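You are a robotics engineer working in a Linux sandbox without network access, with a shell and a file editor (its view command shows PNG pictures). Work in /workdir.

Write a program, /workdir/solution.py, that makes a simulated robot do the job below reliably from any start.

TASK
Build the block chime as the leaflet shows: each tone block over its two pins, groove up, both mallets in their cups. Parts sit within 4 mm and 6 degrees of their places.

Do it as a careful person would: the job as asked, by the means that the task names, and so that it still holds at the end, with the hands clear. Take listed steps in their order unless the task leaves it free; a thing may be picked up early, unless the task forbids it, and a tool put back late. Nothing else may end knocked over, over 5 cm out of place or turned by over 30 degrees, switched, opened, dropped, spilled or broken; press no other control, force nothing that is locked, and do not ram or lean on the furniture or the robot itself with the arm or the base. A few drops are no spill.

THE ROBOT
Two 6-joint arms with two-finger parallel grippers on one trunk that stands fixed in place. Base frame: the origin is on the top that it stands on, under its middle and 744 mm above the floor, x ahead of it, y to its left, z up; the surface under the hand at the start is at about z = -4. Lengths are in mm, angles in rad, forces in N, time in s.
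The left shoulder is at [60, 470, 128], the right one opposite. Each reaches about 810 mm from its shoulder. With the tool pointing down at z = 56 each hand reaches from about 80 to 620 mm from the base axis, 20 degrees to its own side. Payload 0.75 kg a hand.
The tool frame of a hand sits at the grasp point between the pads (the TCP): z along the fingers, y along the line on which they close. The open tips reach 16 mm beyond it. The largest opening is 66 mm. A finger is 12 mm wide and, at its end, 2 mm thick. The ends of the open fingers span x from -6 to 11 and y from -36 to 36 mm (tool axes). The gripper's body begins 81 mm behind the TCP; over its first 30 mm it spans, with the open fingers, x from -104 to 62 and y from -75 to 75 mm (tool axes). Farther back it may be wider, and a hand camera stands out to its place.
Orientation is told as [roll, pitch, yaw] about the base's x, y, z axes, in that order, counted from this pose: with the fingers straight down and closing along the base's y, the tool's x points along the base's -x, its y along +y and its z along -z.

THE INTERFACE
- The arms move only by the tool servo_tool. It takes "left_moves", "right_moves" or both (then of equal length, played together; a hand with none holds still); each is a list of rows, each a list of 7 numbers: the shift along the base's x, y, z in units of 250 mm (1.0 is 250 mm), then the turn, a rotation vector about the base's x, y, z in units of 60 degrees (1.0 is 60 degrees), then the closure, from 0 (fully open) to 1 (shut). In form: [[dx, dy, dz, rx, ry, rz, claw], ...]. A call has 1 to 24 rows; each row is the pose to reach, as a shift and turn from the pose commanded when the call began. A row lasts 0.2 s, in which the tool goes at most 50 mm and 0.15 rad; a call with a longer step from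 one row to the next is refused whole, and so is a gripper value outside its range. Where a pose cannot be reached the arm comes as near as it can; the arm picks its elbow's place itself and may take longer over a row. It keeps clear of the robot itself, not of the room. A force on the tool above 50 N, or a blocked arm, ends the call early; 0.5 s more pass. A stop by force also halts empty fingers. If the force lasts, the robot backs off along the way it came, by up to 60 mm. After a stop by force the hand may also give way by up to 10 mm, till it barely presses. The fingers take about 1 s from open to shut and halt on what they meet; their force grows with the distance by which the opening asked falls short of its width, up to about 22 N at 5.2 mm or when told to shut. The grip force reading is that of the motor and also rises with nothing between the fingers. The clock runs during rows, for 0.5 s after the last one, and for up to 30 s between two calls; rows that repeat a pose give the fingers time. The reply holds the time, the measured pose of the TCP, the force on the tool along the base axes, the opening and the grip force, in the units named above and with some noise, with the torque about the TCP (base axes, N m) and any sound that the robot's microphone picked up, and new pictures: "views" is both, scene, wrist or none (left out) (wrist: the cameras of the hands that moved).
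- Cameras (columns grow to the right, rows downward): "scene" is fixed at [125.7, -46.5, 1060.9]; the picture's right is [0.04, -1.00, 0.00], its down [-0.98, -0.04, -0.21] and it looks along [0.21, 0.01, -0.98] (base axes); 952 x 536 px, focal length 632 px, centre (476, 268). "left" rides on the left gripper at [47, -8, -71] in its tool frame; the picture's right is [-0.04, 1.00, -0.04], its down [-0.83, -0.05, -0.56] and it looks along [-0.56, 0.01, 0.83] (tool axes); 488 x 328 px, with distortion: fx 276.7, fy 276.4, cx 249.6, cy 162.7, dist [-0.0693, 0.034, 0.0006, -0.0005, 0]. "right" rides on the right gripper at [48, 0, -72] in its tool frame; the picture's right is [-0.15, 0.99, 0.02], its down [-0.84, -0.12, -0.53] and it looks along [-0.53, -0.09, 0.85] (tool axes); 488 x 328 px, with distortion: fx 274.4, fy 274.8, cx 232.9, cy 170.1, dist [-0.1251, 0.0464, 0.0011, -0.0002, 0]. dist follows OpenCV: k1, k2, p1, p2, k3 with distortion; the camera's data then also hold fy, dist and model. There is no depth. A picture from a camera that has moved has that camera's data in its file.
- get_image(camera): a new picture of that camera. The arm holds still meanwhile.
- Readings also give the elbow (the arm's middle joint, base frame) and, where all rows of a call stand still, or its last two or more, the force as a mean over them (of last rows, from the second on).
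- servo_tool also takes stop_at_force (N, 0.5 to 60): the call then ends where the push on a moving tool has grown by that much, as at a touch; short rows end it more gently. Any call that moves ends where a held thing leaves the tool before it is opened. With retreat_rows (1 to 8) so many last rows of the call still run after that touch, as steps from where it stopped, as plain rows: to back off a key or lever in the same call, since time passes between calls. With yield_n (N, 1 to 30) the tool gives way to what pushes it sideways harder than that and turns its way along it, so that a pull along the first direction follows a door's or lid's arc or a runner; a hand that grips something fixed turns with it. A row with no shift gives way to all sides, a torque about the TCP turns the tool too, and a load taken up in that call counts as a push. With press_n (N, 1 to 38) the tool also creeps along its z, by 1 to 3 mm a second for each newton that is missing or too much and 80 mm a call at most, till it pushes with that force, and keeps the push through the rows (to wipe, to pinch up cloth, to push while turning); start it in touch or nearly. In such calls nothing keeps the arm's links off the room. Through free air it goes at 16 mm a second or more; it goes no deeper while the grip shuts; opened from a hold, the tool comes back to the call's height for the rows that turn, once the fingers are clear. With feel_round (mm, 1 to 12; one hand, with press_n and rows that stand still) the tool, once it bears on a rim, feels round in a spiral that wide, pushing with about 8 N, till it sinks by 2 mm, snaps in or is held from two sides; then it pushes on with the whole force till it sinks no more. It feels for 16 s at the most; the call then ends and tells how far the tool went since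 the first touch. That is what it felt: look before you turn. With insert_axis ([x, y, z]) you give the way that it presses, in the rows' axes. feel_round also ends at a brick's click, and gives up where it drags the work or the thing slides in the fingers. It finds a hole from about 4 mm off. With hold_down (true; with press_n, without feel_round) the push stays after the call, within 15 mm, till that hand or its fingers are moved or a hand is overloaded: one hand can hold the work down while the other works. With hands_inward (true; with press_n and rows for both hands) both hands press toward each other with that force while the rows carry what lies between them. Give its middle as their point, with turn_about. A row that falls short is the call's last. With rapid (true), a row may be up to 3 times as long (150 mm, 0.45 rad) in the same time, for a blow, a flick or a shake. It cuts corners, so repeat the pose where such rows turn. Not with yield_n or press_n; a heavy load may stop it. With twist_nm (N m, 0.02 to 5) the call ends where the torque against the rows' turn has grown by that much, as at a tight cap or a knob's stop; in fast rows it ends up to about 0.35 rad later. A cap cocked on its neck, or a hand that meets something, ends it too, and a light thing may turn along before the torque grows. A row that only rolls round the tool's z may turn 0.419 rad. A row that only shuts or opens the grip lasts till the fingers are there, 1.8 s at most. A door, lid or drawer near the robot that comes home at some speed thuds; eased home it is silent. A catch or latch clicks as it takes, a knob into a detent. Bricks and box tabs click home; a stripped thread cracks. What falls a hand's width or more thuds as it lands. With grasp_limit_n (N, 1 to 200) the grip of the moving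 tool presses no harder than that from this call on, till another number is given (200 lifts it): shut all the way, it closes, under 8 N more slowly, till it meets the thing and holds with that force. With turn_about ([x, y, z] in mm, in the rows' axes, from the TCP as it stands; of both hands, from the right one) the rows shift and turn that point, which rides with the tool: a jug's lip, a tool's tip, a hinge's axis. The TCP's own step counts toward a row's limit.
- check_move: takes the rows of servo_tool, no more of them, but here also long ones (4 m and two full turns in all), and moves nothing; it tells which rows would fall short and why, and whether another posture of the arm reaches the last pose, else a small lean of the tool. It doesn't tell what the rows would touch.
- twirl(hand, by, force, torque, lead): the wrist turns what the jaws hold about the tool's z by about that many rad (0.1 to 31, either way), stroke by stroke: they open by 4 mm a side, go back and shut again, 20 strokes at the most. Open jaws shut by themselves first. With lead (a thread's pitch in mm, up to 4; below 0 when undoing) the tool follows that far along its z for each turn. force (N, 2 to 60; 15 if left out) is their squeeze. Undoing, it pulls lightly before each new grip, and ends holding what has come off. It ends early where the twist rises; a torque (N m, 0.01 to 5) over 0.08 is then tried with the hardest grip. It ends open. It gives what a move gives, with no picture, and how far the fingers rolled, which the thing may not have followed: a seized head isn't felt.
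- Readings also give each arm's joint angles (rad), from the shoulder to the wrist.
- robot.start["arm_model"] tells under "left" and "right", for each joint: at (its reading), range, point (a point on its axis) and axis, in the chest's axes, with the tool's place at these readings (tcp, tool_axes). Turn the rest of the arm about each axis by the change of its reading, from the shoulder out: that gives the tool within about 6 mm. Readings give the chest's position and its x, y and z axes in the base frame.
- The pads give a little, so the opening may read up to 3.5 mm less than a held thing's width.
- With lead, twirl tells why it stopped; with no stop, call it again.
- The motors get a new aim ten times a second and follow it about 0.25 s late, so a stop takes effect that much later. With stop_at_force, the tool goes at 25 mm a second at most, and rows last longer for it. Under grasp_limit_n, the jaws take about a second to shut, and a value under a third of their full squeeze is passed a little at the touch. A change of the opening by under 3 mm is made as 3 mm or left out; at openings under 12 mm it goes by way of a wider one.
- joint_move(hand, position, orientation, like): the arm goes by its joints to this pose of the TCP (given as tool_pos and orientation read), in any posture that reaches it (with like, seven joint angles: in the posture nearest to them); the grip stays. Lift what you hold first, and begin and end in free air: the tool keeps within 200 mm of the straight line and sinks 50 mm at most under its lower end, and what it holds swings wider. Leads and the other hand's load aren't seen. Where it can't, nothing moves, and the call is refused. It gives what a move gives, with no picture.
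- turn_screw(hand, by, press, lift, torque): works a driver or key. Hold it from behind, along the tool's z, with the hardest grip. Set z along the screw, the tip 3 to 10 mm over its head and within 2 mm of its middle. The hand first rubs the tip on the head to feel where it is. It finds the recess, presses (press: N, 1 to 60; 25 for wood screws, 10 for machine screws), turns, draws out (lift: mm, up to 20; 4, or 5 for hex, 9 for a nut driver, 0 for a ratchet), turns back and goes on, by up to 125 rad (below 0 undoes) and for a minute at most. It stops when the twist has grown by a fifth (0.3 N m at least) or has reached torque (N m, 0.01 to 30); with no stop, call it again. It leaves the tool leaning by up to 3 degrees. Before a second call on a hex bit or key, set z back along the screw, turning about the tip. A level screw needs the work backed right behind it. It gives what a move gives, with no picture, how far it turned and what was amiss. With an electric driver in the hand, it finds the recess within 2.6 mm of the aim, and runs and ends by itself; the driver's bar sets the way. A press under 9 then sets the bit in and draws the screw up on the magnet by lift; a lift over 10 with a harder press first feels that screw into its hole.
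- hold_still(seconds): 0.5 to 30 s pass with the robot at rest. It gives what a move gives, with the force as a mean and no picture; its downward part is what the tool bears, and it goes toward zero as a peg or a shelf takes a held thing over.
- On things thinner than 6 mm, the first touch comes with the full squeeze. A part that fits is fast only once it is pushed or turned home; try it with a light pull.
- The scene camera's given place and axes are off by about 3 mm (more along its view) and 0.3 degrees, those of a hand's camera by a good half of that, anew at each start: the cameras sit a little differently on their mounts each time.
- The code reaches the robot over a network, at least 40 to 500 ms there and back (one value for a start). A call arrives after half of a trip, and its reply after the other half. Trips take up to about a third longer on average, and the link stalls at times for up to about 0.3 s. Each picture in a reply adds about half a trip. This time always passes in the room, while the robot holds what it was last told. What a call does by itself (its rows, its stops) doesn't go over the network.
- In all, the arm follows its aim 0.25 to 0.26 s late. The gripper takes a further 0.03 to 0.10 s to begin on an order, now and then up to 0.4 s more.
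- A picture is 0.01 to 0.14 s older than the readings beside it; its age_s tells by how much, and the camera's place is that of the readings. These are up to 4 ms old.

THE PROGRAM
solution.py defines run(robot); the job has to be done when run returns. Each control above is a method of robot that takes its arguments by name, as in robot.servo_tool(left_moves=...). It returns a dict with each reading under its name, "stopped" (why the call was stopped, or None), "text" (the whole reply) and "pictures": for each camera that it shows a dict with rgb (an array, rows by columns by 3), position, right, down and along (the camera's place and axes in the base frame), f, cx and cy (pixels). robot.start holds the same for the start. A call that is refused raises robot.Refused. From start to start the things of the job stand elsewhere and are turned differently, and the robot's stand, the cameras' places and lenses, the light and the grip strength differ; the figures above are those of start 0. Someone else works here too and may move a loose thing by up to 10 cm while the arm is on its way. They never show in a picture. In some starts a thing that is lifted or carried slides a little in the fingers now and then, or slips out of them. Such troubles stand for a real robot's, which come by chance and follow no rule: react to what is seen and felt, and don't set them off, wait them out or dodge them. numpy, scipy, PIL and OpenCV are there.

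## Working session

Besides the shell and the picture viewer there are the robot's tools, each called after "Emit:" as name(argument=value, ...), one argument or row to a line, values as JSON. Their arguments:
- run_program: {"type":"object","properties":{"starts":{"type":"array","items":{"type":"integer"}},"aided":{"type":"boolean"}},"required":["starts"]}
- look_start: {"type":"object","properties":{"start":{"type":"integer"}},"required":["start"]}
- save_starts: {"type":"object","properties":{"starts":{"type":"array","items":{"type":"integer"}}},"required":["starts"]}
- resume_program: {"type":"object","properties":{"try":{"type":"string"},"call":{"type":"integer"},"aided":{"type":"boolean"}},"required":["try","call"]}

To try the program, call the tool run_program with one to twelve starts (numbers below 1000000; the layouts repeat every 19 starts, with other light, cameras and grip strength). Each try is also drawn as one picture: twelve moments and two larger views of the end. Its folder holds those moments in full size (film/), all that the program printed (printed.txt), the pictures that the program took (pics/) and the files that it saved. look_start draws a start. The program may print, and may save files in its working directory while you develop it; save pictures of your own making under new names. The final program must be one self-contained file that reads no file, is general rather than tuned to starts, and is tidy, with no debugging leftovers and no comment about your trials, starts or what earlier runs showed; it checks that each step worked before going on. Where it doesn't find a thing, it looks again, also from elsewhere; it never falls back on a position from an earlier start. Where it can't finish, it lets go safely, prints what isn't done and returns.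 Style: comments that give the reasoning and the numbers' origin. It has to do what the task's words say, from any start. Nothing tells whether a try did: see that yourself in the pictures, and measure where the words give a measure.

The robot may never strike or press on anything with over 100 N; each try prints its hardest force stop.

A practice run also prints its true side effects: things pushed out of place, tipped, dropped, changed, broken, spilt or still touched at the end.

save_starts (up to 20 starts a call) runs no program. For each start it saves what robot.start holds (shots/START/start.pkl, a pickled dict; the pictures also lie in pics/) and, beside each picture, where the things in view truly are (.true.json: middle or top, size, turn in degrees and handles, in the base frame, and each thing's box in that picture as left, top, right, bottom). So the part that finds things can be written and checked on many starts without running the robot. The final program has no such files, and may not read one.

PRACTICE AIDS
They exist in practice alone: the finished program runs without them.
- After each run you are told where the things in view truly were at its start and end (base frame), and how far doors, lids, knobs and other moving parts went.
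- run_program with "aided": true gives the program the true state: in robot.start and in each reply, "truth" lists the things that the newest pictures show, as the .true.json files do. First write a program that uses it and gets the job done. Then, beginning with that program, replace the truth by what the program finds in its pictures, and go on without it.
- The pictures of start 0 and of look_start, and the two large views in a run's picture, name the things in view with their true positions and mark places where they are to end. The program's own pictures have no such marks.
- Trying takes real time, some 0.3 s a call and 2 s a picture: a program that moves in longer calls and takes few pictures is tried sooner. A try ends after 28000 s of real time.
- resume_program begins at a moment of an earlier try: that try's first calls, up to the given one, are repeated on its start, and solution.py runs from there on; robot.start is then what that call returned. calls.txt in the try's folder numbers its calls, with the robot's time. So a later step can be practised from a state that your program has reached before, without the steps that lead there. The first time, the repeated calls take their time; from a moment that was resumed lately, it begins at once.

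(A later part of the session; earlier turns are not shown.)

```bash
cd /workdir && wc -l src/*.py && cat src/a_parts.py
```

```text
  295 src/a_parts.py
  504 src/b_see.py
  225 src/c_arm.py
  723 src/d_job.py
   67 src/z_dbg.py
 1814 total
"""Build the block chime: two rails on the base's dowels, six tone blocks over the rails'
pins from the longest to the shortest, then the two mallets into their cups.

A hole catches its pin only within about 2 mm, while the arms' readings are several
millimetres and degrees off.  So every picture is matched, edge by edge, against a model of
the kit, and one Kalman filter learns from these matches both where the parts are and how
wrong the arms and cameras are.  Each step is checked in a picture before the next begins.

Lengths are in mm, angles in rad, poses are 4 x 4 matrices.  The working frame is the
robot's base frame, raised or lowered so that the table top is z = 0.
"""
import itertools
from collections import namedtuple
from contextlib import suppress

import cv2
import numpy as np
from numpy.linalg import inv, norm

DEG = np.pi / 180
DOWN = np.diag([-1.0, 1.0, -1.0, 1.0])      # the tool at roll = pitch = yaw = 0


class Setback(Exception):
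    """A step did not work out; the hand backs off and the step is begun again."""


# ------------------------------------------------------------------------------ poses

def shift(x=0.0, y=0.0, z=0.0):
    pose = np.eye(4)
    pose[:3, 3] = x, y, z
    return pose


def turn(x=0.0, y=0.0, z=0.0):
    """The pose turned by a rotation vector."""
    pose = np.eye(4)
    pose[:3, :3] = cv2.Rodrigues(np.array([x, y, z], float))[0]
    return pose


def apply(pose, points):
    return np.asarray(points, float) @ pose[:3, :3].T + pose[:3, 3]


def offset(goal, start):
    """Shift and rotation vector, in the outer frame's axes, that lead from start to goal."""
    spin = cv2.Rodrigues(goal[:3, :3] @ start[:3, :3].T)[0].ravel()
    return np.r_[goal[:3, 3] - start[:3, 3], spin]


def nudge(pose, step):
    """The inverse of offset: the pose shifted, and turned about its own origin."""
    result = turn(*step[3:]) @ pose
    result[:3, 3] = pose[:3, 3] + step[:3]
    return result


def tilt_to(direction):
    """The shortest rotation vector that brings the z axis along a direction."""
    x, y, z = direction
    flat = np.hypot(x, y) + 1e-9
    return np.array([-y, x + 1e-9, 0.0]) * np.arctan2(flat, z) / flat


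def bearing(vector):
    return np.arctan2(vector[1], vector[0])


def withdrawn(tool, distance):
    """A tool pose, drawn back as nearly straight up as the plane of its pads allows."""
    way = (0, 0, 1) - tool[2, 1] * tool[:3, 1]
    return shift(*distance * way / norm(way)) @ tool


def levelled(tool):
    """A tool pose, turned about its origin to point straight down."""
    return nudge(tool, np.r_[0, 0, 0, -tilt_to(-tool[:3, 2])])


def spanning(a, b):
    """The level pose midway between two points, its x axis from a to b."""
    return shift(*(a + b) / 2) @ turn(z=bearing(b - a))


# ---------------------------------------------------------------------------- the kit

# The kit's proportions, measured in close-up pictures, for a base 300 mm long.  The one
# factor by which a particular kit is larger or smaller is estimated from its pictures.
BOARD = [(-149.65, -91.55), (149.65, -61.8), (149.65, 61.8), (-149.65, 91.55)]
BOARD_TOP = 15.0
DOWELS = [[(-95.0, 65.0 * side), (65.0, 45.0 * side)] for side in (-1, 1)]
DOWEL_TOP = 29.0
CUPS = [(131.0, -30.0), (131.0, 30.0)]
CUP_RADIUS, CUP_TOP = 11.0, 43.6
PINS = [((i - 2.5) * 40.31, 0.0) for i in range(6)]
RAIL_TOP, FELT_TOP, PIN_TOP = 19.0, 21.1, 42.8
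BALL_RADIUS, STICK_RADIUS, STICK_LENGTH = 11.0, 3.95, 125.7     # length from the ball's middle

# Rough colours.  Only their ratios across an edge are used, so light and cast matter little.
(TABLE, WOOD, WOOD_SIDE, WALNUT, WALNUT_SIDE, FELT, PIN, HOLE, DOWEL, BRASS, BRASS_SIDE,
 BORE, GROOVE, BALL, STICK) = range(15)
PALETTE = np.array([
    (100, 135, 145), (215, 180, 120), (130, 110, 70), (120, 78, 48), (40, 26, 18),
    (45, 90, 55), (140, 100, 20), (60, 45, 28), (165, 140, 85), (160, 125, 30), (85, 50, 8),
    (20, 12, 6), (85, 65, 45), (160, 30, 40), (140, 115, 70)], float)


class Shape:
    """Sample points on a thing's edges, and the convex solids it is made of, as seen from
    one eye point.  All in the thing's own frame; `up` is the room's vertical there."""

    def __init__(self, eye, up, held=False):
        self.eye, self.up, self.held = eye, up, held
        self.edges = []         # rows of point and tangent
        self.solids = []        # bounding planes, and the material of each

    def line(self, a, b, count, trim=0.0):
        a, b = np.array(a, float), np.array(b, float)
        tangent = (b - a) / norm(b - a)
        points = np.linspace(a + trim * tangent, b - trim * tangent, count + 2)[1:-1]
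        self.edges.append(np.c_[points, np.tile(tangent, (count, 1))])

    def arc(self, frame, radius, count, middle=0.0, span=2 * np.pi):
        angle = middle + ((np.arange(count) + 0.5) / count - 0.5) * span
        cos, sin, zero = np.cos(angle), np.sin(angle), np.zeros(count)
        self.edges.append(np.c_[apply(frame, radius * np.c_[cos, sin, zero]),
                                np.c_[-sin, cos, zero] @ frame[:3, :3].T])

    def flanks(self, centre, radius, low, high, count):
        """The two lines along which an upright cylinder's side turns out of sight."""
        towards = self.eye[:2] - centre
        spread = np.arccos(radius / max(radius, norm(towards)))
        for angle in bearing(towards) + np.array([-spread, spread]):
            x, y = centre + radius * np.array([np.cos(angle), np.sin(angle)])
            self.line((x, y, low), (x, y, high), count)

    def prism(self, corners, low, high, lit, shaded, frame=np.eye(4)):
        corners = np.array(corners, float)
        sides = (np.roll(corners, -1, 0) - corners)[:, ::-1] * (1, -1)
        sides /= norm(sides, axis=1, keepdims=True)
        normals = np.vstack([(0, 0, 1), (0, 0, -1), np.c_[sides, np.zeros(len(sides))]])
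        normals = normals @ frame[:3, :3].T
        reach = np.r_[high, -low, (sides * corners).sum(1)] + normals @ frame[:3, 3]
        self.solids.append((normals, reach, np.where(normals @ self.up > 0.7, lit, shaded)))

    def cylinder(self, centre, radius, low, high, lit, shaded, frame=np.eye(4)):
        angle = np.arange(12) * np.pi / 6
        corners = centre + 1.015 * radius * np.c_[np.cos(angle), np.sin(angle)]
        self.prism(corners, low, high, lit, shaded, frame)

    def hole(self, centre, radius, height, material=HOLE):
        """A hole, taken as a dark patch on the face at that height."""
        self.cylinder(centre, radius, height - 0.02, height + 0.02, material, material)
        self.arc(shift(*centre, height), radius, 12)

    def bar(self, half, count):
        """A wooden bar.  Only its upper face gives edges: shadow blurs those at the foot."""
        middle = np.array([0, 0, half[2]])
        self.prism(rectangle(*half[:2]), 0, 2 * half[2], WOOD, WOOD_SIDE)
        face, across = (2, 1) if abs(self.up[2]) > abs(self.up[1]) else (1, 2)
        corners = np.tile(middle, (4, 1))
        corners[:, [0, across]] += rectangle(half[0], half[across])
        corners[:, face] += np.sign(self.up[face]) * half[face]
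        for i in range(4):
            self.line(corners[i - 1], corners[i], count if i % 2 else 5)

    def cast(self, rays):
        """For rays from the eye: the multiple of each at which it hits, and what it hits."""
        nearest, seen = np.full(len(rays), np.inf), np.full(len(rays), TABLE)
        for normals, reach, materials in self.solids:
            slope = normals @ rays.T + 1e-12
            cross = (reach - normals @ self.eye)[:, None] / slope
            entries = np.where(slope < 0, cross, -np.inf)
            enter, leave = entries.max(0), np.where(slope > 0, cross, np.inf).min(0)
            hit = (enter > 0) & (enter < leave) & (enter < nearest)
            nearest[hit], seen[hit] = enter[hit], materials[entries[:, hit].argmax(0)]
        return nearest, seen


def rectangle(a, b):
    return np.array([(-a, -b), (a, -b), (a, b), (-a, b)], float)


class Base:
    """Origin under the middle of the board, x towards the cups."""
    name = kind = "base"
    half = np.array([149.65, 91.55, BOARD_TOP / 2])
    ends_from = 110     # edges beyond this x, to either side, are those that mark its ends
    rolls = (0,)        # degrees about its x axis at which it can lie
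    # The room that a thing takes up is a list of boxes: middle and half sizes.
    boxes = ([((x, 0, 7.5), (25, 77.5 - x / 10, 7.5)) for x in range(-125, 126, 50)]
             + [((*c, 22), (4, 4, 7)) for pair in DOWELS for c in pair]
             + [((*c, 29), (CUP_RADIUS, CUP_RADIUS, 15)) for c in CUPS])

    def draw(self, shape):
        shape.prism(BOARD, 0, BOARD_TOP, WALNUT, WALNUT_SIDE)
        for i, z in itertools.product(range(4), (0, BOARD_TOP)):    # the corners are rounded
            shape.line((*BOARD[i - 1], z), (*BOARD[i], z), 32 if i % 2 else 18, trim=12)
        for c in DOWELS[0] + DOWELS[1]:
            shape.cylinder(c, 3.85, BOARD_TOP, DOWEL_TOP - 4, DOWEL, DOWEL)
            shape.cylinder(c, 2.9, BOARD_TOP, DOWEL_TOP, DOWEL, DOWEL)
            shape.flanks(c, 3.85, BOARD_TOP, DOWEL_TOP - 4, 3)
            shape.arc(shift(*c, DOWEL_TOP), 2.9, 3, bearing(c - shape.eye[:2]), 1.7)
        for c in CUPS:
            shape.cylinder(c, CUP_RADIUS, BOARD_TOP, CUP_TOP, BRASS, BRASS_SIDE)
            shape.arc(shift(*c, CUP_TOP), CUP_RADIUS, 16)
            shape.hole(c, 4.45, CUP_TOP, BORE)


class Rail:
    """Origin under its middle, x along it."""
    kind = "rail"
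    half = np.array([117.8, 10.0, RAIL_TOP / 2])
    ends_from, rolls = 72, (0, 90)
    feet = np.array([(-80.6, 0, 0), (80.6, 0, 0)])      # the points that must meet their mates
    depth = DOWEL_TOP - BOARD_TOP                       # how far it sinks from there
    boxes = [((0, 0, RAIL_TOP / 2), half)] + [((*c, 31), (2.5, 2.5, 12)) for c in PINS]

    def __init__(self, name):
        self.name = name

    def draw(self, shape):
        shape.bar(self.half, 36)
        for foot, z in itertools.product(self.feet, (0, RAIL_TOP)):
            shape.hole(foot[:2], 4.8, z)
        for c in PINS:
            away = bearing(c - shape.eye[:2])
            shape.cylinder(c, 7.85, RAIL_TOP, FELT_TOP, FELT, FELT)
            shape.arc(shift(*c, RAIL_TOP), 7.85, 7, away + np.pi, np.pi)
            shape.arc(shift(*c, FELT_TOP), 7.85, 7, away, np.pi)
            shape.cylinder(c, 2.42, RAIL_TOP, PIN_TOP - 1.5, PIN, PIN)
            if norm(shape.eye) < 400:       # from further off a pin is under 3 px wide
                shape.flanks(c, 2.42, FELT_TOP, PIN_TOP - 2, 4)


class Block:
    """Origin under its middle, x along it.  Each is 10 mm shorter than the one before."""
    ends_from, rolls = 20, (0, 90, 180)
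    depth = PIN_TOP - FELT_TOP

    def __init__(self, index, name, colour):
        self.index, self.colour = index, colour
        self.name = self.kind = name + " block"
        self.half = np.array([82.4 - 5 * index, 13.0, 8.9])
        self.feet = np.array([(-1, 0, 0), (1, 0, 0)]) * (67.5 - 5 * index)
        self.boxes = [((0, 0, self.half[2]), self.half)]

    def draw(self, shape):
        top = 2 * self.half[2]
        shape.bar(self.half, 24)
        for foot, z in itertools.product(self.feet, (0, top)):
            shape.hole(foot[:2], 3.65, z)
        groove = rectangle(57.85 - 5 * self.index, 6.3)
        shape.prism(groove, top - 0.02, top + 0.02, GROOVE, GROOVE)
        for i in range(4):
            shape.line((*groove[i - 1], top), (*groove[i], top), 16 if i % 2 else 3)


class Mallet:
    """Origin in the middle of the ball, the stick along -z."""
    kind = "mallet"
    half = np.full(3, BALL_RADIUS)
    ends_from = np.inf
    feet = np.array([(0, 0, -STICK_LENGTH)])
    depth = CUP_TOP - BOARD_TOP
    boxes = [((0, 0, 0), half - 1), ((0, 0, -STICK_LENGTH / 2), (4, 4, STICK_LENGTH / 2))]

    def __init__(self, name):
        self.name = name

    def draw(self, shape):
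        axis = np.zeros(2)
        nearer = BALL_RADIUS ** 2 / max(norm(shape.eye), 2 * BALL_RADIUS)
        outline = turn(*tilt_to(shape.eye)) @ shift(z=nearer)   # the ball: a disc facing the eye
        radius = np.sqrt(BALL_RADIUS ** 2 - nearer ** 2)
        shape.cylinder(axis, radius, -0.1, 0.1, BALL, BALL, outline)
        shape.arc(outline, radius, 28)
        shape.cylinder(axis, STICK_RADIUS, -STICK_LENGTH, 1 - BALL_RADIUS, STICK, STICK)
        # The stick's edges are used when it lies, or hangs in the fingers: not in a socket.
        if shape.up[2] < 0.9 or shape.held:
            shape.flanks(axis, STICK_RADIUS, -STICK_LENGTH, -BALL_RADIUS, 20)
            shape.arc(shift(z=1 - STICK_LENGTH), STICK_RADIUS, 7, bearing(shape.eye), 2.0)


BASE = Base()
RAILS = [Rail("first rail"), Rail("second rail")]
BLOCKS = [Block(index, *entry) for index, entry in enumerate([
    ("red", (150, 40, 40)), ("orange", (180, 95, 30)), ("yellow", (170, 140, 30)),
    ("green", (60, 110, 50)), ("blue", (50, 70, 140)), ("purple", (100, 60, 130))])]
MALLETS = [Mallet("first mallet"), Mallet("second mallet")]
PARTS = [BASE] + RAILS + BLOCKS + MALLETS
```

```bash
cd /workdir && cat src/b_see.py
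```

```text
# --------------------------------------------------------------------------- pictures

CELL = 2.5                                  # mm per cell of a top view
AREA = (-20, 720, -720, 420)                # x and y limits of what the two arms can work on


def finger(gap, side):
    """Cross-sections of a finger in the tool's frame: a wedge, 11 x 2 mm at its end."""
    return np.array([[(x, side * (gap / 2 + y), z) for x in xs for y in ys] for z, xs, ys in [
        (16, (-4, 7), (0, 2)), (-20, (-19, 17), (2, 15)), (-45, (-27, 25), (4, 26)),
        (-62, (-30, 30), (4, 42))]])


class Picture:
    """One picture, its lens, and the place of its camera as the robot gives it."""

    def __init__(self, camera, data):
        self.camera = camera
        self.rgb = np.asarray(data["rgb"], np.float32)
        left, _, right = np.linalg.svd(np.array([data["right"], data["down"], data["along"]]).T)
        self.pose = shift(*data["position"])
        self.pose[:3, :3] = left @ right
        self.focal = np.array([data["f"], data.get("fy", data["f"])])
        self.centre = np.array([data["cx"], data["cy"]]) - 0.5      # pixel middles are whole
        self.distortion = data.get("dist", np.zeros(5))
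        self.clear = np.zeros(self.rgb.shape[:2], np.uint8)         # where edges can be trusted
        self.clear[4:-4, 4:-4] = 1

    def project(self, points):
        """Pixels of points that are given in the camera's frame."""
        u, v = np.moveaxis(points[..., :2] / np.maximum(points[..., 2:], 1), -1, 0).clip(-9, 9)
        k1, k2, p1, p2, _ = self.distortion
        r2 = np.minimum(u * u + v * v, 2)
        radial = 1 + k1 * r2 + k2 * r2 * r2
        return self.centre + self.focal * np.stack([
            u * radial + 2 * p1 * u * v + p2 * (r2 + 2 * u * u),
            v * radial + 2 * p2 * u * v + p1 * (r2 + 2 * v * v)], -1)

    def shows(self, pixels):
        column, row = np.moveaxis(pixels.round().astype(int), -1, 0)
        height, width = self.clear.shape
        return self.clear[row.clip(0, height - 1), column.clip(0, width - 1)] > 0

    def sample(self, pixels):
        return cv2.remap(self.rgb, pixels.astype(np.float32), None, cv2.INTER_LINEAR,
                         borderMode=cv2.BORDER_REPLICATE)

    def red_at(self, point):
        patch = point + np.array([[(x, y, 0) for x in (-5, 0, 5)] for y in (-5, 0, 5)])
        red, green, blue = np.median(self.sample(self.project(patch)), axis=(0, 1))
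        return red > 1.7 * green and red > 1.4 * blue

    def mask_fingers(self, mount, gap):
        for side in (-1, 1):
            sections = self.project(apply(inv(mount), finger(gap, side))).astype(np.int32)
            for pair in zip(sections, sections[1:]):
                hull = cv2.convexHull(np.vstack(pair))
                cv2.fillConvexPoly(self.clear, hull, 0)
                cv2.polylines(self.clear, [hull], True, 0, 9)

    def find_edges(self, pixels, normals, contrast, radius):
        """How many pixels along its normal each expected edge really lies (nan: not found).
        `contrast` is the expected step in log colour, `radius` how far to search."""
        steps = np.arange(-np.ceil(radius.max()) - 3.5, np.ceil(radius.max()) + 3.6, 0.5)
        lines = pixels[:, None] + steps[:, None] * normals[:, None]
        tangents = normals[:, None, ::-1] * (-1, 1)
        profile = np.mean([self.sample(lines + aside * tangents) for aside in (-0.8, 0, 0.8)], 0)
        steps = steps[4:-4]

        # Hue counts for more than brightness, so that shadows make poor matches.
        weights = contrast - 0.75 * contrast.mean(1, keepdims=True)
        weights /= (weights * contrast).sum(1, keepdims=True)
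        logs = np.log(profile + 10)
        match = ((logs[:, 8:] - logs[:, :-8]) * weights[:, None]).sum(2)

        # The cameras' tone curve drags blurred edges to their dark side; this power undoes it.
        light = 255 * (profile / 255) ** 1.5
        slope = norm(light[:, 6:-2] + light[:, 5:-3] - light[:, 3:-5] - light[:, 2:-6], axis=2) / 2
        peak = (slope >= np.roll(slope, 1, 1)) & (slope > np.roll(slope, -1, 1)) & (slope > 4)
        distance = abs(steps) / radius[:, None]
        usable = peak & (match > 0.18) & (distance <= 1) & self.shows(lines[:, 4:-4])
        best = (usable * np.minimum(match, 0.8) * (1 - distance / 2)).argmax(1)
        best = best.clip(2, len(steps) - 3)
        before, at, after = (slope[np.arange(len(best)), best + k] for k in (-2, 0, 2))
        fraction = (before - after) / np.minimum(2 * (before - 2 * at + after), -1e-6)
        return np.where(usable.any(1), steps[best] + fraction.clip(-0.5, 0.5), np.nan)

    def top_view(self, camera, height):
        """The level plane at that height, as log colours; columns along x, rows along y.
        Also which cells are in sight, and the place of the first cell."""
        x, y = np.meshgrid(np.arange(*AREA[:2], CELL), np.arange(*AREA[2:], CELL))
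        pixels = self.project(apply(inv(camera), np.dstack([x, y, np.full_like(x, height)])))
        shown = self.shows(pixels)
        left, top, width, depth = cv2.boundingRect(shown.astype(np.uint8))
        crop = np.s_[top:top + max(depth, 1), left:left + max(width, 1)]
        corner = np.array([x[top, left], y[top, left]])
        return np.log(self.sample(pixels[crop]) + 20), shown[crop], corner


def likely_places(picture, camera, part, lie, scale, count=5):
    """The poses at which the picture looks most like the part, lying as in the pose `lie`
    but anywhere on the table, by normalised correlation with a drawing of it from above."""
    middle, half = np.multiply(part.boxes[0], scale)
    face_height = apply(lie, middle)[2] + (0 if part in MALLETS else abs(lie[2, :3]) @ half)
    view, shown, corner = picture.top_view(camera, face_height)
    if not shown.any():
        return []
    view -= np.median(view[shown], axis=0)
    view[~shown] = 0

    # The drawing has a rim of table round it and is made three times too fine, then shrunk.
    extent = np.max([abs(lie[:3, :3]) @ (np.abs(c) + h) for c, h in part.boxes], 0) * scale + 8
    columns, rows = 2 * np.ceil(extent[:2] / CELL).astype(int) + 1
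    x, y = np.meshgrid(*[(np.arange(3 * n) - (3 * n - 1) / 2) * CELL / 3 for n in (columns, rows)])
    shape = Shape(apply(inv(lie), (0, 0, 5000)) / scale, lie[2, :3])
    part.draw(shape)
    ground = apply(inv(lie), np.c_[x.ravel(), y.ravel(), np.full(x.size, face_height)]) / scale
    palette = PALETTE.astype(np.float32)
    palette[GROOVE] = getattr(part, "colour", 0)
    drawing = palette[shape.cast(ground - shape.eye)[1]].reshape(*x.shape, 3)
    drawing = np.log(cv2.resize(drawing, (columns, rows), interpolation=cv2.INTER_AREA) + 20)

    size = int(max(norm(shown.shape), columns, rows)) + 2
    middle = (np.array(shown.shape[::-1]) - 1) / 2
    speckle = np.random.default_rng(0).normal(0, 0.04, (size, size, 3)).astype(np.float32)
    symmetric = abs(drawing - drawing[::-1, ::-1]).mean() < 0.01
    peaks = []
    for degrees in [0] if columns == rows else range(0, 180 if symmetric else 360, 5):
        warp = cv2.getRotationMatrix2D(tuple(middle), degrees, 1)
        warp[:, 2] += size / 2 - middle
        # The speckle keeps faint patterns on plain ground from scoring high.
        scores = cv2.matchTemplate(cv2.warpAffine(view, warp, (size, size)) + speckle, drawing,
                                   cv2.TM_CCOEFF_NORMED)
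        for _ in range(count):
            _, score, _, at = cv2.minMaxLoc(scores)
            cv2.circle(scores, at, 10, -1, -1)
            cell = cv2.invertAffineTransform(warp) @ (at[0] + columns // 2, at[1] + rows // 2, 1)
            peaks.append((score, shift(*corner + cell * CELL) @ turn(z=degrees * DEG) @ lie))
    places = []
    for score, pose in sorted(peaks, key=lambda peak: -peak[0]):
        apart = [offset(pose, other) for other in places]
        if score > 0.3 and all(norm(d[:3]) > 25 or norm(d[3:]) > 0.5 for d in apart):
            places.append(pose)
            DBG.ncc[pose.tobytes()] = score  #DBG
        if len(places) == count:
            break
    return places


def likely_sticks(picture, camera, ball, scale):
    """The poses of a fallen mallet with its ball at that point in which the picture looks most
    like its stick: a line that is paler and yellower than both its sides, and then ends."""
    poses = [shift(*ball) @ turn(z=yaw * DEG) @ turn(x=slope * DEG)
             for yaw in range(0, 360, 3) for slope in range(39, 120, 8)]
    probes = np.array([[(x, 0, -STICK_LENGTH * t) for t in np.arange(0.17, 1.14, 0.08)]
                       for x in (0, -7, 7)]).reshape(-1, 3) * scale
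    pixels = picture.project(np.array([apply(inv(camera) @ pose, probes) for pose in poses]))
    paleness = (np.log(picture.sample(pixels) + 10) @ (1, 1, -1)).reshape(len(poses), 3, -1)
    ridge = (paleness[:, 0] - paleness[:, 1:].max(1)).clip(0, 0.3)
    return [poses[i] for i in np.argsort(ridge[:, -2:].sum(1) - ridge[:, :-2].sum(1))[:3]]


def find_leaflets(picture, camera):
    """Boxes round the leaflets that lean at the back of the tables: white sheets about
    420 x 325 mm at 55 degrees, found by the step in brightness along their borders."""
    slant = turn(y=-55 * DEG)
    along = np.linspace(0.05, 0.95, 10)
    border = np.array([(0, t - 0.5, 0) for t in along]
                      + [(0.55 * t, side / 2, 0) for side in (-1, 1) for t in along])
    inward = np.array([(9, 0, 0)] * 10 + [(0, 9, 0)] * 10 + [(0, -9, 0)] * 10)
    feet = np.array(list(itertools.product(range(440, 660, 8), range(-1100, 800, 8), [0])))
    found = []
    for width, yaw in itertools.product(range(380, 480, 16), np.arange(-9, 10, 3) * DEG):
        sheet = turn(z=yaw) @ slant
        inner, outer = (picture.project(apply(inv(camera), feet[:, None] + apply(sheet, points)))
                        for points in (border * width + inward, border * width - inward))
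        step = np.log((picture.sample(inner).min(2) + 10) / (picture.sample(outer).min(2) + 10))
        scores = (step.clip(-0.1, 0.5) * (picture.shows(inner) & picture.shows(outer))).mean(1)
        found += [(scores[i], shift(*feet[i]) @ sheet, width) for i in np.flatnonzero(scores > 0.22)]
    boxes = []
    for score, sheet, width in sorted(found, key=lambda entry: -entry[0]):
        half = np.array([0.39 * width, width / 2 + 5, 40])
        pose = sheet @ shift(half[0], 0, -half[2])
        if all(abs(pose[1, 3] - other[1, 3]) > 480 for other, _ in boxes):
            boxes.append((pose, half))
            DBG.log('leaflet', round(score, 2), sheet[:2, 3], width)  #DBG
    return boxes


# ------------------------------------------------------------------------ the estimate

def spread(mm, degrees):
    """Standard deviations of a pose; each argument is one number or one for each axis."""
    return np.r_[np.ones(3) * mm, np.ones(3) * degrees * DEG]


class World:
    """A Kalman filter over the kit's scale, the table's height, the errors of the cameras
    and arms, and the poses of the parts."""

    def __init__(self):
        self.value, self.rows, self.cov = {}, {}, np.zeros((0, 0))
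        self.known = []         # the parts whose place is known
        self.arms = {}
        self.set("scale", np.ones(1), [0.05])
        self.set("stand", np.array([0.0, 0.0, 4.0]), [0.1, 0.1, 6])
        self.set("scene", np.eye(4), spread((4, 4, 10), 0.4))
        for part in PARTS:
            self.set(part, np.eye(4), np.ones(6))
        self.shake()

    @property
    def scale(self):
        return self.value["scale"][0]

    def set(self, key, value, sigma):
        """Begin a quantity afresh, unrelated to all others."""
        if key not in self.rows:
            self.rows[key] = len(self.cov) + np.arange(len(sigma))
            self.cov = np.pad(self.cov, (0, len(sigma)))
        rows = self.rows[key]
        self.value[key] = value
        self.cov[rows, :] = self.cov[:, rows] = 0
        self.loosen(key, sigma)

    def loosen(self, key, sigma):
        self.cov[self.rows[key], self.rows[key]] += np.square(sigma)

    def loosen_together(self, parts, mm, degrees):
        """These parts may have slid over the table as one piece."""
        motion = np.zeros((len(self.cov), 3))
        for part in parts:
            x, y = self.value[part][:2, 3] - self.value[parts[0]][:2, 3]
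            motion[self.rows[part][[0, 1, 5]]] = [(1, 0, -y), (0, 1, x), (0, 0, 1)]
        motion *= (mm, mm, degrees * DEG)
        self.cov += motion @ motion.T

    def shake(self):
        """Allow each picture a small error of its own: what the model of an arm leaves out."""
        self.set("shake", np.eye(4), spread(0.2, 0.05))

    def suppose(self, picture, part, pose, sigma, tool=None):
        """Enter a part at a pose that was worked out from this picture's camera, and so shares
        the camera's errors.  If a tool holds it, `sigma` is along that tool's axes; if not,
        its height is given, and the errors slide it along the line of sight."""
        self.set(part, pose, sigma)
        rows, mixing, shared = self.rows[part], np.eye(len(self.cov)), self.camera_slopes(picture)
        sight = pose[:3, 3] - self.camera(picture)[:3, 3]
        shared[:3] += np.cross(shared[3:].T, sight).T
        if tool is None:
            rise = -shared[2]
            rise[self.rows["scale"]] += pose[2, 3] / self.scale
            mixing[rows[:3], rows[2]] = sight / min(sight[2], -20)
            shared[:3] += np.outer(mixing[rows[:3], rows[2]], rise)
            shared[3:5] = 0
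        else:
            mixing[np.ix_(rows, rows)] = np.kron(np.eye(2), tool[:3, :3])
        mixing[rows] += shared
        self.cov = mixing @ self.cov @ mixing.T
        if part not in self.known:
            self.known.append(part)

    def forget(self, part):
        if part in self.known:
            self.known.remove(part)

    def stepped(self, step, keys):
        """The values after a step in the filter's coordinates."""
        value = dict(self.value)
        for key in keys:
            old, change = value[key], step[self.rows[key]]
            value[key] = nudge(old, change) if old.ndim == 2 else old + change
        return value

    def camera(self, picture, value=None):
        """Where the picture was really taken from."""
        value = value or self.value
        if picture.camera == "scene":
            return shift(*value["stand"]) @ picture.pose @ value["scene"] @ value["shake"]
        return self.arms[picture.camera].camera(picture.pose, value) @ value["shake"]

    def camera_slopes(self, picture):
        """How the camera's pose changes with each of the filter's coordinates."""
        keys = ["scene"] if picture.camera == "scene" else self.arms[picture.camera].keys
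        here, slopes = self.camera(picture), np.zeros((6, len(self.cov)))
        for key in keys + ["stand", "shake"]:
            for row in self.rows[key]:
                value = self.stepped(1e-3 * (np.arange(len(self.cov)) == row), [key])
                slopes[:, row] = offset(self.camera(picture, value), here) / 1e-3
        return slopes

    def expected_edges(self, picture, value, parts):
        """The edge points of these parts that the picture should show: the index of the part,
        the point in its frame, whether its edge runs across the part, whether that edge is
        a bold one, its pixel, the edge's normal there and the step in colour across it."""
        scale, from_world = value["scale"][0], inv(self.camera(picture, value))
        drawn, found = [], []
        for part in self.known:
            pose = from_world @ value[part]
            shape = Shape(inv(pose)[:3, 3] / scale, value[part][2, :3],
                          any(arm.part is part for arm in self.arms.values()))
            part.draw(shape)
            edges = np.vstack(shape.edges)
            points = apply(pose, edges[:, :3] * scale)
            pixels = picture.project(points)
            shown = picture.shows(pixels)
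            if shown.any():
                drawn.append((shape, pose, pixels.min(0) - 40, pixels.max(0) + 40))
            if part in parts:
                ahead = picture.project(points + 0.1 * edges[:, 3:] @ pose[:3, :3].T) - pixels
                found.append(np.c_[np.full(len(edges), parts.index(part)), edges[:, :4], points,
                                   pixels, ahead[:, 1], -ahead[:, 0]][shown])
        owner, local, along, points, pixels, normals = np.split(np.vstack(found), [1, 4, 5, 8, 10], 1)
        normals = normals / (norm(normals, axis=1, keepdims=True) + 1e-12)

        # One ray at the edge tells whether it is hidden, two on each side what colours meet.
        aside = np.c_[normals / picture.focal, np.zeros(len(points))] * points[:, 2:]
        rays = points + np.array([0, -2, -0.7, 0.7, 2])[:, None, None] * aside
        nearest, seen = np.full(rays.shape[:2], np.inf), np.full(rays.shape[:2], TABLE)
        for shape, pose, low, high in drawn:
            near = ((pixels > low) & (pixels < high)).all(1)
            depth, material = shape.cast(rays[:, near].reshape(-1, 3) @ pose[:3, :3] / scale)
            closer = depth.reshape(5, -1) < nearest[:, near]
            seen[:, near] = np.where(closer, material.reshape(5, -1), seen[:, near])
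            nearest[:, near] = np.minimum(depth.reshape(5, -1), nearest[:, near])
        keep = (((1 - nearest[0]) * norm(points, axis=1) < 1)
                & (seen[1] == seen[2]) & (seen[2] != seen[3]) & (seen[3] == seen[4]))
        contrast = np.log((PALETTE[seen[3]] + 10) / (PALETTE[seen[2]] + 10))
        bold = ~np.isin(seen[2:4], (DOWEL, PIN)).any(0)
        return [column[keep] for column in (owner[:, 0].astype(int), local, abs(along[:, 0]) < 0.7,
                                            bold, pixels, normals, contrast)]

    def edge_slopes(self, picture, value, camera_slopes, parts, owner, local, normals):
        """The edge points' pixels, and how far along its normal each moves with each of the
        filter's coordinates."""
        camera, scale = self.camera(picture, value), value["scale"][0]
        poses = np.array([value[part] for part in parts])[owner]
        arms = np.einsum("nij,nj->ni", poses[:, :3, :3], local * scale)
        sight = arms + poses[:, :3, 3] - camera[:3, 3]
        points = sight @ camera[:3, :3]
        across = normals * picture.focal / points[:, 2:]
        gradient = np.c_[across, -(across * points[:, :2]).sum(1) / points[:, 2]] @ camera[:3, :3].T
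        slopes = -np.c_[gradient, np.cross(sight, gradient)] @ camera_slopes
        columns = np.array([self.rows[part] for part in parts])[owner]
        np.put_along_axis(slopes, columns, np.c_[gradient, np.cross(arms, gradient)], 1)
        slopes[:, self.rows["scale"][0]] = (gradient * arms).sum(1) / scale
        return picture.project(points), slopes

    def match(self, picture, parts, step=None):
        """Fit the estimate to the edges of these parts, without taking the result over.

        Edges are first sought as far off as the uncertainty allows, then ever closer.
        Gives the step to the new values, their covariance and a Sighting for each part."""
        step = np.zeros(len(self.cov)) if step is None else step
        prior, camera_slopes = inv(self.cov), self.camera_slopes(picture)
        value = self.stepped(step, self.rows)
        for narrowing in 0.6 ** np.arange(7):
            owner, local, across, bold, pixels, normals, contrast = self.expected_edges(
                picture, value, parts)
            if not len(owner):
                return 0 * step, self.cov, {part: Sighting(owner, owner) for part in parts}
            geometry = camera_slopes, parts, owner, local, normals
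            slopes = self.edge_slopes(picture, value, *geometry)[1]
            doubt = np.sqrt((slopes @ self.cov * slopes).sum(1))
            radius = np.maximum(2.5, narrowing * np.minimum(2.5 * doubt + 2, 30))
            shifts = picture.find_edges(pixels, normals, contrast, radius)
            found = ~np.isnan(shifts)
            edges = pixels + np.nan_to_num(shifts)[:, None] * normals
            for tightening in (2, 3, 4, 5):
                pixels, slopes = self.edge_slopes(picture, value, *geometry)
                miss = ((edges - pixels) * normals).sum(1)
                width = radius / tightening
                # An edge is found to 0.1 px, but neighbours share their errors: count 0.7 px.
                weighted = slopes.T * (found / (1 + (miss / width) ** 2) ** 2 / (2 * width ** 2))
                information = prior + weighted @ slopes
                step = np.linalg.solve(information, weighted @ (miss + slopes @ step))
                value = self.stepped(step, self.rows)
            if radius.max() <= 2.5 and narrowing < 1:
                break
        agrees, cov = found & (abs(miss) < 0.8), inv(information)
        DBG.edges = pixels, edges, found, agrees, owner, local, miss, normals  #DBG
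        inner = np.array([part.ends_from for part in parts])[owner]
        end = across * np.sign(local[:, 0]) * (abs(local[:, 0]) > inner)
        return step, (cov + cov.T) / 2, {
            part: Sighting(agrees[bold & (owner == i)], end[bold & (owner == i)])
            for i, part in enumerate(parts)}

    def observe(self, picture, chime):
        """Learn from the parts that a hand's picture shows where they are expected; gives a
        Sighting for each.  `chime` lists the base and the parts that sit on it."""
        def hits(fit):
            return sum(sighting.hits for sighting in fit[2].values())

        parts = list(self.known)
        if not parts:
            return {}
        result = self.match(picture, parts)
        # A wrist not yet measured may point further off than edges are sought.
        rows = self.rows[picture.camera, "joints"][3:5]
        if self.cov[rows, rows].max() > (1.5 * DEG) ** 2:
            for guess in itertools.product((-4 * DEG, 4 * DEG), repeat=2):
                step = np.zeros(len(self.cov))
                step[rows] = guess
                result = max(result, self.match(picture, parts, step), key=hits)
        if any(result[2][part].count >= 15 and result[2][part].worst < 0.6 for part in chime):
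            firm = self.cov.copy()
            self.loosen_together(chime, 4, 1.5)     # it may have been pushed a little
            pushed = self.match(picture, parts)
            if hits(pushed) > 1.05 * hits(result) + 28:     # more than one shadowed edge gives
                DBG.log('   pushed', hits(result), hits(pushed), pushed[0][self.rows[BASE]] / spread(1, 1))  #DBG
                result = pushed
            else:
                self.cov = firm
        step, cov, sightings = result
        fitting = [part for part in parts if sightings[part].fits]
        if any(sighting.confirmed for sighting in sightings.values()):
            if any(sighting.count and not sighting.fits for sighting in sightings.values()):
                step, cov, again = self.match(picture, fitting, step)
                sightings.update(again)
            self.value, self.cov = self.stepped(step, self.rows), cov
        for mallet in set(MALLETS) & set(parts):
            if sightings[mallet].count:
                self.loosen(mallet, spread(1, 0))       # it stands loosely in its socket
        return sightings

    def search(self, picture, part, guesses, taken, along=()):
        """Take over the guess at a part's pose that the picture bears out best, outside the
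        boxes `taken`.  Each guess is a pose and its uncertainty; the parts `along` would have
        moved with it.  Gives whether it was found, and the places worth a better look."""
        before, best, leads = (self.value, self.cov, self.known), None, []
        needed = 0.58 if part in MALLETS else 0.68      # a round stick's shaded side is faint
        for pose, sigma in guesses:
            self.value, self.cov, self.known = (state.copy() for state in before)
            if along:
                motion = pose @ inv(self.value[part])
                self.value.update({other: motion @ self.value[other] for other in (part, *along)})
                self.loosen_together([part, *along], sigma[0], sigma[5] / DEG)
            else:
                self.suppose(picture, part, pose, sigma)
            step, cov, sightings = self.match(picture, [part, *along])
            value, sighting = self.stepped(step, self.rows), sightings[part]
            DBG.cand(part, pose, value, sighting)  #DBG
            place = apply(value[part], part.boxes[0][0] if part is not BASE else (0, 0, 0))
            share = min(sighting.worst, sightings.get(BASE, sighting).worst)
            if share < needed or not sighting.confirmed or clearance(place[None], taken) < 5:
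                continue
            # A bar must show both its ends; a ball must be red, as round things abound.
            if (picture.red_at(apply(inv(self.camera(picture, value)), place)) if part in MALLETS
                    else len(sighting.shares) == 2):
                best, needed = (value, cov, self.known), share + 0.07
                if share > 0.8:
                    break
            elif share > 0.8 and part not in MALLETS:
                leads.append(place[:2])
        self.value, self.cov, self.known = best or before
        return (True, [self.value[part][:2, 3]]) if best else (False, leads)


class Sighting:
    """How well a picture bears out the bold edges expected of one part.  A bar slid along
    itself, or one of another length, still fits at its long sides, so the edges that run
    across it are also judged on their own, for each `end` (-1 or 1) of it; an end with few
    points in sight gets the benefit of the doubt."""

    def __init__(self, agrees, end):
        self.count, self.hits = len(agrees), int(agrees.sum())
        self.share = self.hits / max(self.count, 1)
        ends = [agrees[end == side] for side in (-1, 1)]
        self.shares = [(each.sum() + 1.5) / (len(each) + 1.5) for each in ends if len(each) >= 5]
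        self.worst = min([self.share] + self.shares)
        self.fits = self.worst >= 0.45
        self.confirmed = self.fits and self.hits >= 15
        self.refuted = self.worst < 0.35 and self.count >= 20


def resting(bar, degrees, scale):
    """The pose of a bar that is rolled so far about its length and touches the table."""
    roll, half = turn(x=degrees * DEG), bar.half * scale
    return shift(z=abs(roll[2, :3]) @ half) @ roll @ shift(z=-half[2])


def likely_poses(picture, camera, part, scale, fallen):
    """Guesses at a part's pose, each with its uncertainty.  It waits flat on the table, or a
    mallet upright in its holder, whose floor is 5 mm thick.  Once fallen it may be on another
    face, and may lean on something or lie on top of the chime."""
    flat, loose = spread((4, 4, 0.3), (0.1, 0.1, 3)), spread((5, 5, 12), (7, 7, 3))

    def places(lie):
        return likely_places(picture, camera, part, lie, scale)

    if part in MALLETS:
        for pose in places(shift(z=(STICK_LENGTH + 5) * scale)):
            yield pose, spread((4, 4, 1.5), (2, 2, 1))
        for height in (0, 20, 50) * fallen:
            for ball in places(shift(z=BALL_RADIUS * scale + height)):
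                if picture.red_at(apply(inv(camera), ball[:3, 3])):
                    for pose in likely_sticks(picture, camera, ball[:3, 3], scale):
                        yield pose, loose if height else spread((4, 4, 0.5), 3)
    else:
        for height, roll in itertools.product((0, 10, 42), part.rolls) if fallen else [(0, 0)]:
            for pose in places(shift(z=height) @ resting(part, roll, scale)):
                yield pose, loose if height else flat
```

```bash
cd /workdir && cat src/c_arm.py
```

```text
# ---------------------------------------------------------------------------- the arms

FULL_OPENING = 66.0
FINGERTIP = 16.0        # beyond the tool's origin
# Friction: a first guess at how far a command must lead each joint before it moves, shoulder
# to wrist.  The second joint's grows with its load; this is with the wrist 500 mm out.
PLAY = np.array([1.2, 14.0, 6.0, 2.0, 2.5, 1.0]) * 1e-3
# The joints' ranges less a margin, in the angles of Arm.tool_at; the elbow stays a little bent.
LOWEST = np.array([-2.95, -1.5, 0.3, -2.95, 0.3, -2.95])
HIGHEST = np.array([2.95, 1.38, 2.85, 2.95, 2.1, 2.95])


class Arm:
    """One arm.  Its methods take and give the tool's real pose: the readings, corrected by
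    the offsets of the joints and of the shoulder that the filter has learnt."""

    def __init__(self, robot, side, world):
        self.robot, self.side, self.world = robot, side, world
        model, chest = robot.start["arm_model"][side], np.array(robot.start["chest position"])
        self.shoulder, elbow, wrist = np.array(model["point"])[[1, 3, 5]] + chest
        tool = shift(*model["tcp"] + chest)
        tool[:3, :3] = np.array(model["tool_axes"]).T
        self.links = norm(elbow - self.shoulder), norm(wrist - elbow), norm(tool[:3, 3] - wrist)
        self.reading = self.joints_for(tool)
        self.command = self.tool_at(self.reading)
        self.given_mount = inv(self.command) @ Picture(side, robot.start["pictures"][side]).pose

        self.keys = [(side, "joints"), (side, "shoulder"), (side, "mount")]
        world.set(self.keys[0], np.zeros(6), np.array([1, 1, 1, 3, 3, 3]) * DEG)
        world.set(self.keys[1], np.zeros(3), [3, 3, 3])
        world.set(self.keys[2], self.given_mount, spread(2.5, 0.2))
        world.arms[side] = self

        self.play, self.heading = PLAY, np.zeros(6)     # heading: each joint's last direction
        self.gap = self.opening = FULL_OPENING      # as read, and as asked for
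        self.part = self.hold = None                # what it holds, and its pose in the tool
        self.source = self.width = None             # where that came from, and how wide it is
        self.calibrated = False

    def tool_at(self, joints):
        upper, fore, hand = self.links
        return (shift(*self.shoulder) @ turn(z=joints[0]) @ turn(y=joints[1]) @ shift(z=upper)
                @ turn(y=joints[2]) @ shift(z=fore)
                @ turn(z=joints[3]) @ turn(y=joints[4]) @ turn(z=joints[5]) @ shift(z=hand))

    def joints_for(self, tool):
        """The inverse of tool_at, elbow up.  Out of reach, the elbow comes out straight."""
        upper, fore, hand = self.links
        wrist = tool[:3, 3] - hand * tool[:3, 2] - self.shoulder
        elbow = np.arccos(np.clip((wrist @ wrist - upper**2 - fore**2) / (2 * upper * fore), -1, 1))
        lift = (np.arctan2(norm(wrist[:2]), wrist[2])
                - np.arctan2(fore * np.sin(elbow), upper + fore * np.cos(elbow)))
        rest = (turn(z=bearing(wrist)) @ turn(y=lift + elbow)).T @ tool
        return np.array([bearing(wrist), lift, elbow, bearing(rest[:, 2]),
                         np.arccos(np.clip(rest[2, 2], -1, 1)), np.arctan2(rest[2, 1], -rest[2, 0])])

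    def pose(self, reading=None, value=None):
        value = value or self.world.value
        joints = (self.reading if reading is None else reading) + value[self.side, "joints"]
        return shift(*value["stand"] + value[self.side, "shoulder"]) @ self.tool_at(joints)

    def reading_for(self, pose):
        value = self.world.value
        moved = shift(*-value["stand"] - value[self.side, "shoulder"]) @ pose
        return self.joints_for(moved) - value[self.side, "joints"]

    def camera(self, given, value):
        reading = self.joints_for(given @ inv(self.given_mount))
        return self.pose(reading, value) @ value[self.side, "mount"]

    def reaches(self, pose):
        joints = self.reading_for(pose)
        return bool(((joints > LOWEST) & (joints < HIGHEST)).all())

    def drawn_in(self, pose, bend=0.29):
        """The pose, moved level towards the shoulder till the elbow is bent by so much and the
        wrist is off its stop."""
        inward = self.shoulder[:2] - pose[:2, 3]
        for _ in range(int((norm(inward) - 200) / 3)):
            joints = self.reading_for(pose)
            if joints[2] > bend and joints[4] < HIGHEST[4]:
                break
            pose = shift(*3 * inward / norm(inward)) @ pose
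        return pose

    def swing(self, start, goal):
        """Poses from start to goal, a row apart.  They go round the shoulder and count the
        tool's yaw from the arm, so the wrist never winds through its stop."""
        def polar(pose):
            reach = pose[:3, 3] - self.shoulder
            local = turn(z=-bearing(reach)) @ pose @ DOWN
            tilt = tilt_to(local[:3, 2])
            return np.r_[bearing(reach), norm(reach[:2]), reach[2], tilt[:2],
                         bearing((turn(*-tilt) @ local)[:, 0])]

        a, b = polar(start), polar(goal)
        change = abs(b - a)
        length = norm([change[0] * max(a[1], b[1]), *change[1:3]])
        angle = abs((b - a)[[0, 5]].sum()) + norm(change[3:5])
        count = int(max(length / 26, angle / 0.1)) + 1      # well inside a row's limits
        return [shift(*self.shoulder) @ turn(z=p[0]) @ shift(p[1], 0, p[2]) @ turn(*p[3:5])
                @ turn(z=p[5]) @ DOWN for p in np.linspace(a, b, count + 1)[1:]]

    def rows(self, commands):
        rows, spin = [], np.zeros(3)
        for pose in commands:
            step = offset(pose, self.command)
            # Past half a turn, keep counting the same way round.
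            other_way = step[3:] * (1 - 2 * np.pi / max(norm(step[3:]), 1e-9))
            spin = min(step[3:], other_way, key=lambda option: norm(option - spin))
            rows.append(np.r_[step[:3] / 250, spin / (60 * DEG), 1 - self.opening / FULL_OPENING])
        return {self.side + "_moves": np.array(rows).tolist()}

    def send(self, commands):
        steps = [self.command]
        for pose in commands:
            last, step = steps[-1], offset(pose, steps[-1])
            count = int(max(norm(step[:3]) / 48, norm(step[3:]) / 0.145)) + 1
            steps += [nudge(last, step * (i + 1) / count) for i in range(count)]
        for first in range(1, len(steps), 24):
            batch = steps[first:first + 24]
            reply = self.robot.servo_tool(**self.rows(batch))
            roll, pitch, yaw = reply[self.side + "_orientation"]
            tool = (shift(*reply[self.side + "_tool_pos"])
                    @ turn(z=yaw) @ turn(y=pitch) @ turn(x=roll) @ DOWN)
            self.reading, self.gap = self.joints_for(tool), reply[self.side + "_finger_gap"]
            self.command = batch[-1]
            self.force = np.array(reply[self.side + "_wrist_force"])  #DBG
            if reply["stopped"] or "out of reach" in reply["text"]:     # the call ended early
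                self.command, self.heading = tool, np.zeros(6)
                raise Setback(f"the {self.side} arm {reply['stopped'] or 'fell short'}")

    def follow(self, path, touching=False):
        """Move through these real poses, each joint commanded ahead by its play.  What the arm
        then falls short by in free air is sag, which the next moves make up for."""
        commands, start, came = [], self.reading, self.heading
        at, load = start, np.ones(6)
        for pose in path:
            aim = self.reading_for(pose)
            self.heading = np.where(abs(aim - at) > 7e-4, np.sign(aim - at), self.heading)
            load[1] = np.sin(aim[1:3].cumsum()) @ self.links[:2] / 500
            commands.append(self.tool_at(aim + self.play * load * self.heading))
            at = aim
        self.send(commands + commands[-1:])     # the extra row lets it come to rest
        DBG.moves.append((self.side, touching, start, at, 0, self.heading, self.reading, DBG.ncall, self.joints_for(commands[-1]), self.play))  #DBG
        if not touching:
            sag = offset(self.tool_at(at), self.tool_at(self.reading))
            self.command = nudge(self.command, -0.7 * sag.clip(-spread(20, 3), spread(20, 3)))
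            turned_back = (self.heading - came) / 2 * (abs(at - start).max() < 0.12)
            lag = (at - self.reading).clip(-0.02, 0.02) * turned_back
            self.play = (self.play + 0.1 * lag).clip(0.3 * PLAY, 2.5 * PLAY)

    def move(self, goal, touching=False):
        """A short, direct move.  Gives what is left of it."""
        self.follow(self.swing(self.pose(), goal), touching)
        DBG.log('    move', 'T' if touching else '', DBG.P(goal @ DOWN), 'left', offset(goal, self.pose()) / spread(1, 1), 'F', self.force)  #DBG
        return offset(goal, self.pose())

    def grip(self, opening):
        self.opening = min(opening, FULL_OPENING)
        self.send([self.command] * 2)

    def spread_fingers(self):
        """Let an empty hand open wide during its next move, for its camera's sake."""
        if not self.part:
            self.opening = FULL_OPENING

    def grips(self, width):
        """The pads give, so the gap reads up to 3.5 mm less than the width."""
        return -5 < self.gap - width < 3

    def allows(self, path):
        """Whether the robot would take the tool that way without fouling itself."""
        path = path[::-(len(path) // 24 + 1)][::-1]
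        reply = self.robot.check_move(**self.rows(self.tool_at(self.reading_for(p)) for p in path))
        if "would fall short" in reply["text"]: DBG.log('   check', reply['text'][:300])  #DBG
        return "would fall short" not in reply["text"]

    def can_descend_to(self, goal):
        above = self.drawn_in(shift(z=200 - goal[2, 3]) @ goal, 0.5)
        return self.allows([self.drawn_in(pose) for pose in self.swing(self.pose(), above)] + [goal])

    def picture(self):
        picture = Picture(self.side, self.robot.get_image(camera=self.side)["pictures"][self.side])
        picture.mask_fingers(self.world.value[self.side, "mount"], self.gap)
        self.reading = self.joints_for(picture.pose @ inv(self.given_mount))
        # The errors change a little with posture and load, so the offsets may drift.
        self.world.loosen((self.side, "joints"), np.full(6, 0.01 * DEG))
        self.world.loosen((self.side, "shoulder"), np.full(3, 0.05))
        return picture


# -------------------------------------------------------------------------- clearances

def skin(middle, half, spacing=12):
    """Points on the surface of a box."""
    grid = np.array(list(itertools.product(
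        *[np.linspace(-1, 1, int(2 * h / spacing) + 2) for h in half])))
    return middle + grid[abs(grid).max(1) == 1] * half


# The gripper behind its fingers, in the tool's frame: slide, motor, front and rear camera.
GRIPPER = np.vstack([skin((0, 0, -80), (30, 75, 18)), skin((-4, 0, -150), (32, 38, 53)),
                     skin((-70, 0, -117), (38, 23, 23)), skin((54, 0, -80), (14, 15, 16))])


def finger_points(gap):
    """Points on both fingers, as cross-sections from the tip upwards."""
    sections = np.hstack([finger(gap, side) for side in (-1, 1)])
    sections = np.hstack([sections, sections[:, [0, 1, 4, 5]] * (0, 1, 1)])
    return np.vstack([np.linspace(a, b, 4, endpoint=False) for a, b in zip(sections, sections[1:])])


def clearance(points, boxes, limit=30.0):
    """The least distance of any point from any box; negative inside one."""
    least = limit
    low, high = points.min(0) - limit, points.max(0) + limit
    for pose, half in boxes:
        extent = abs(pose[:3, :3]) @ half
        if ((pose[:3, 3] + extent > low) & (pose[:3, 3] - extent < high)).all():
            beyond = abs((points - pose[:3, 3]) @ pose[:3, :3]) - half
            least = min(least, (norm(beyond.clip(0), axis=1) + beyond.max(1).clip(None, 0)).min())
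    return least
```

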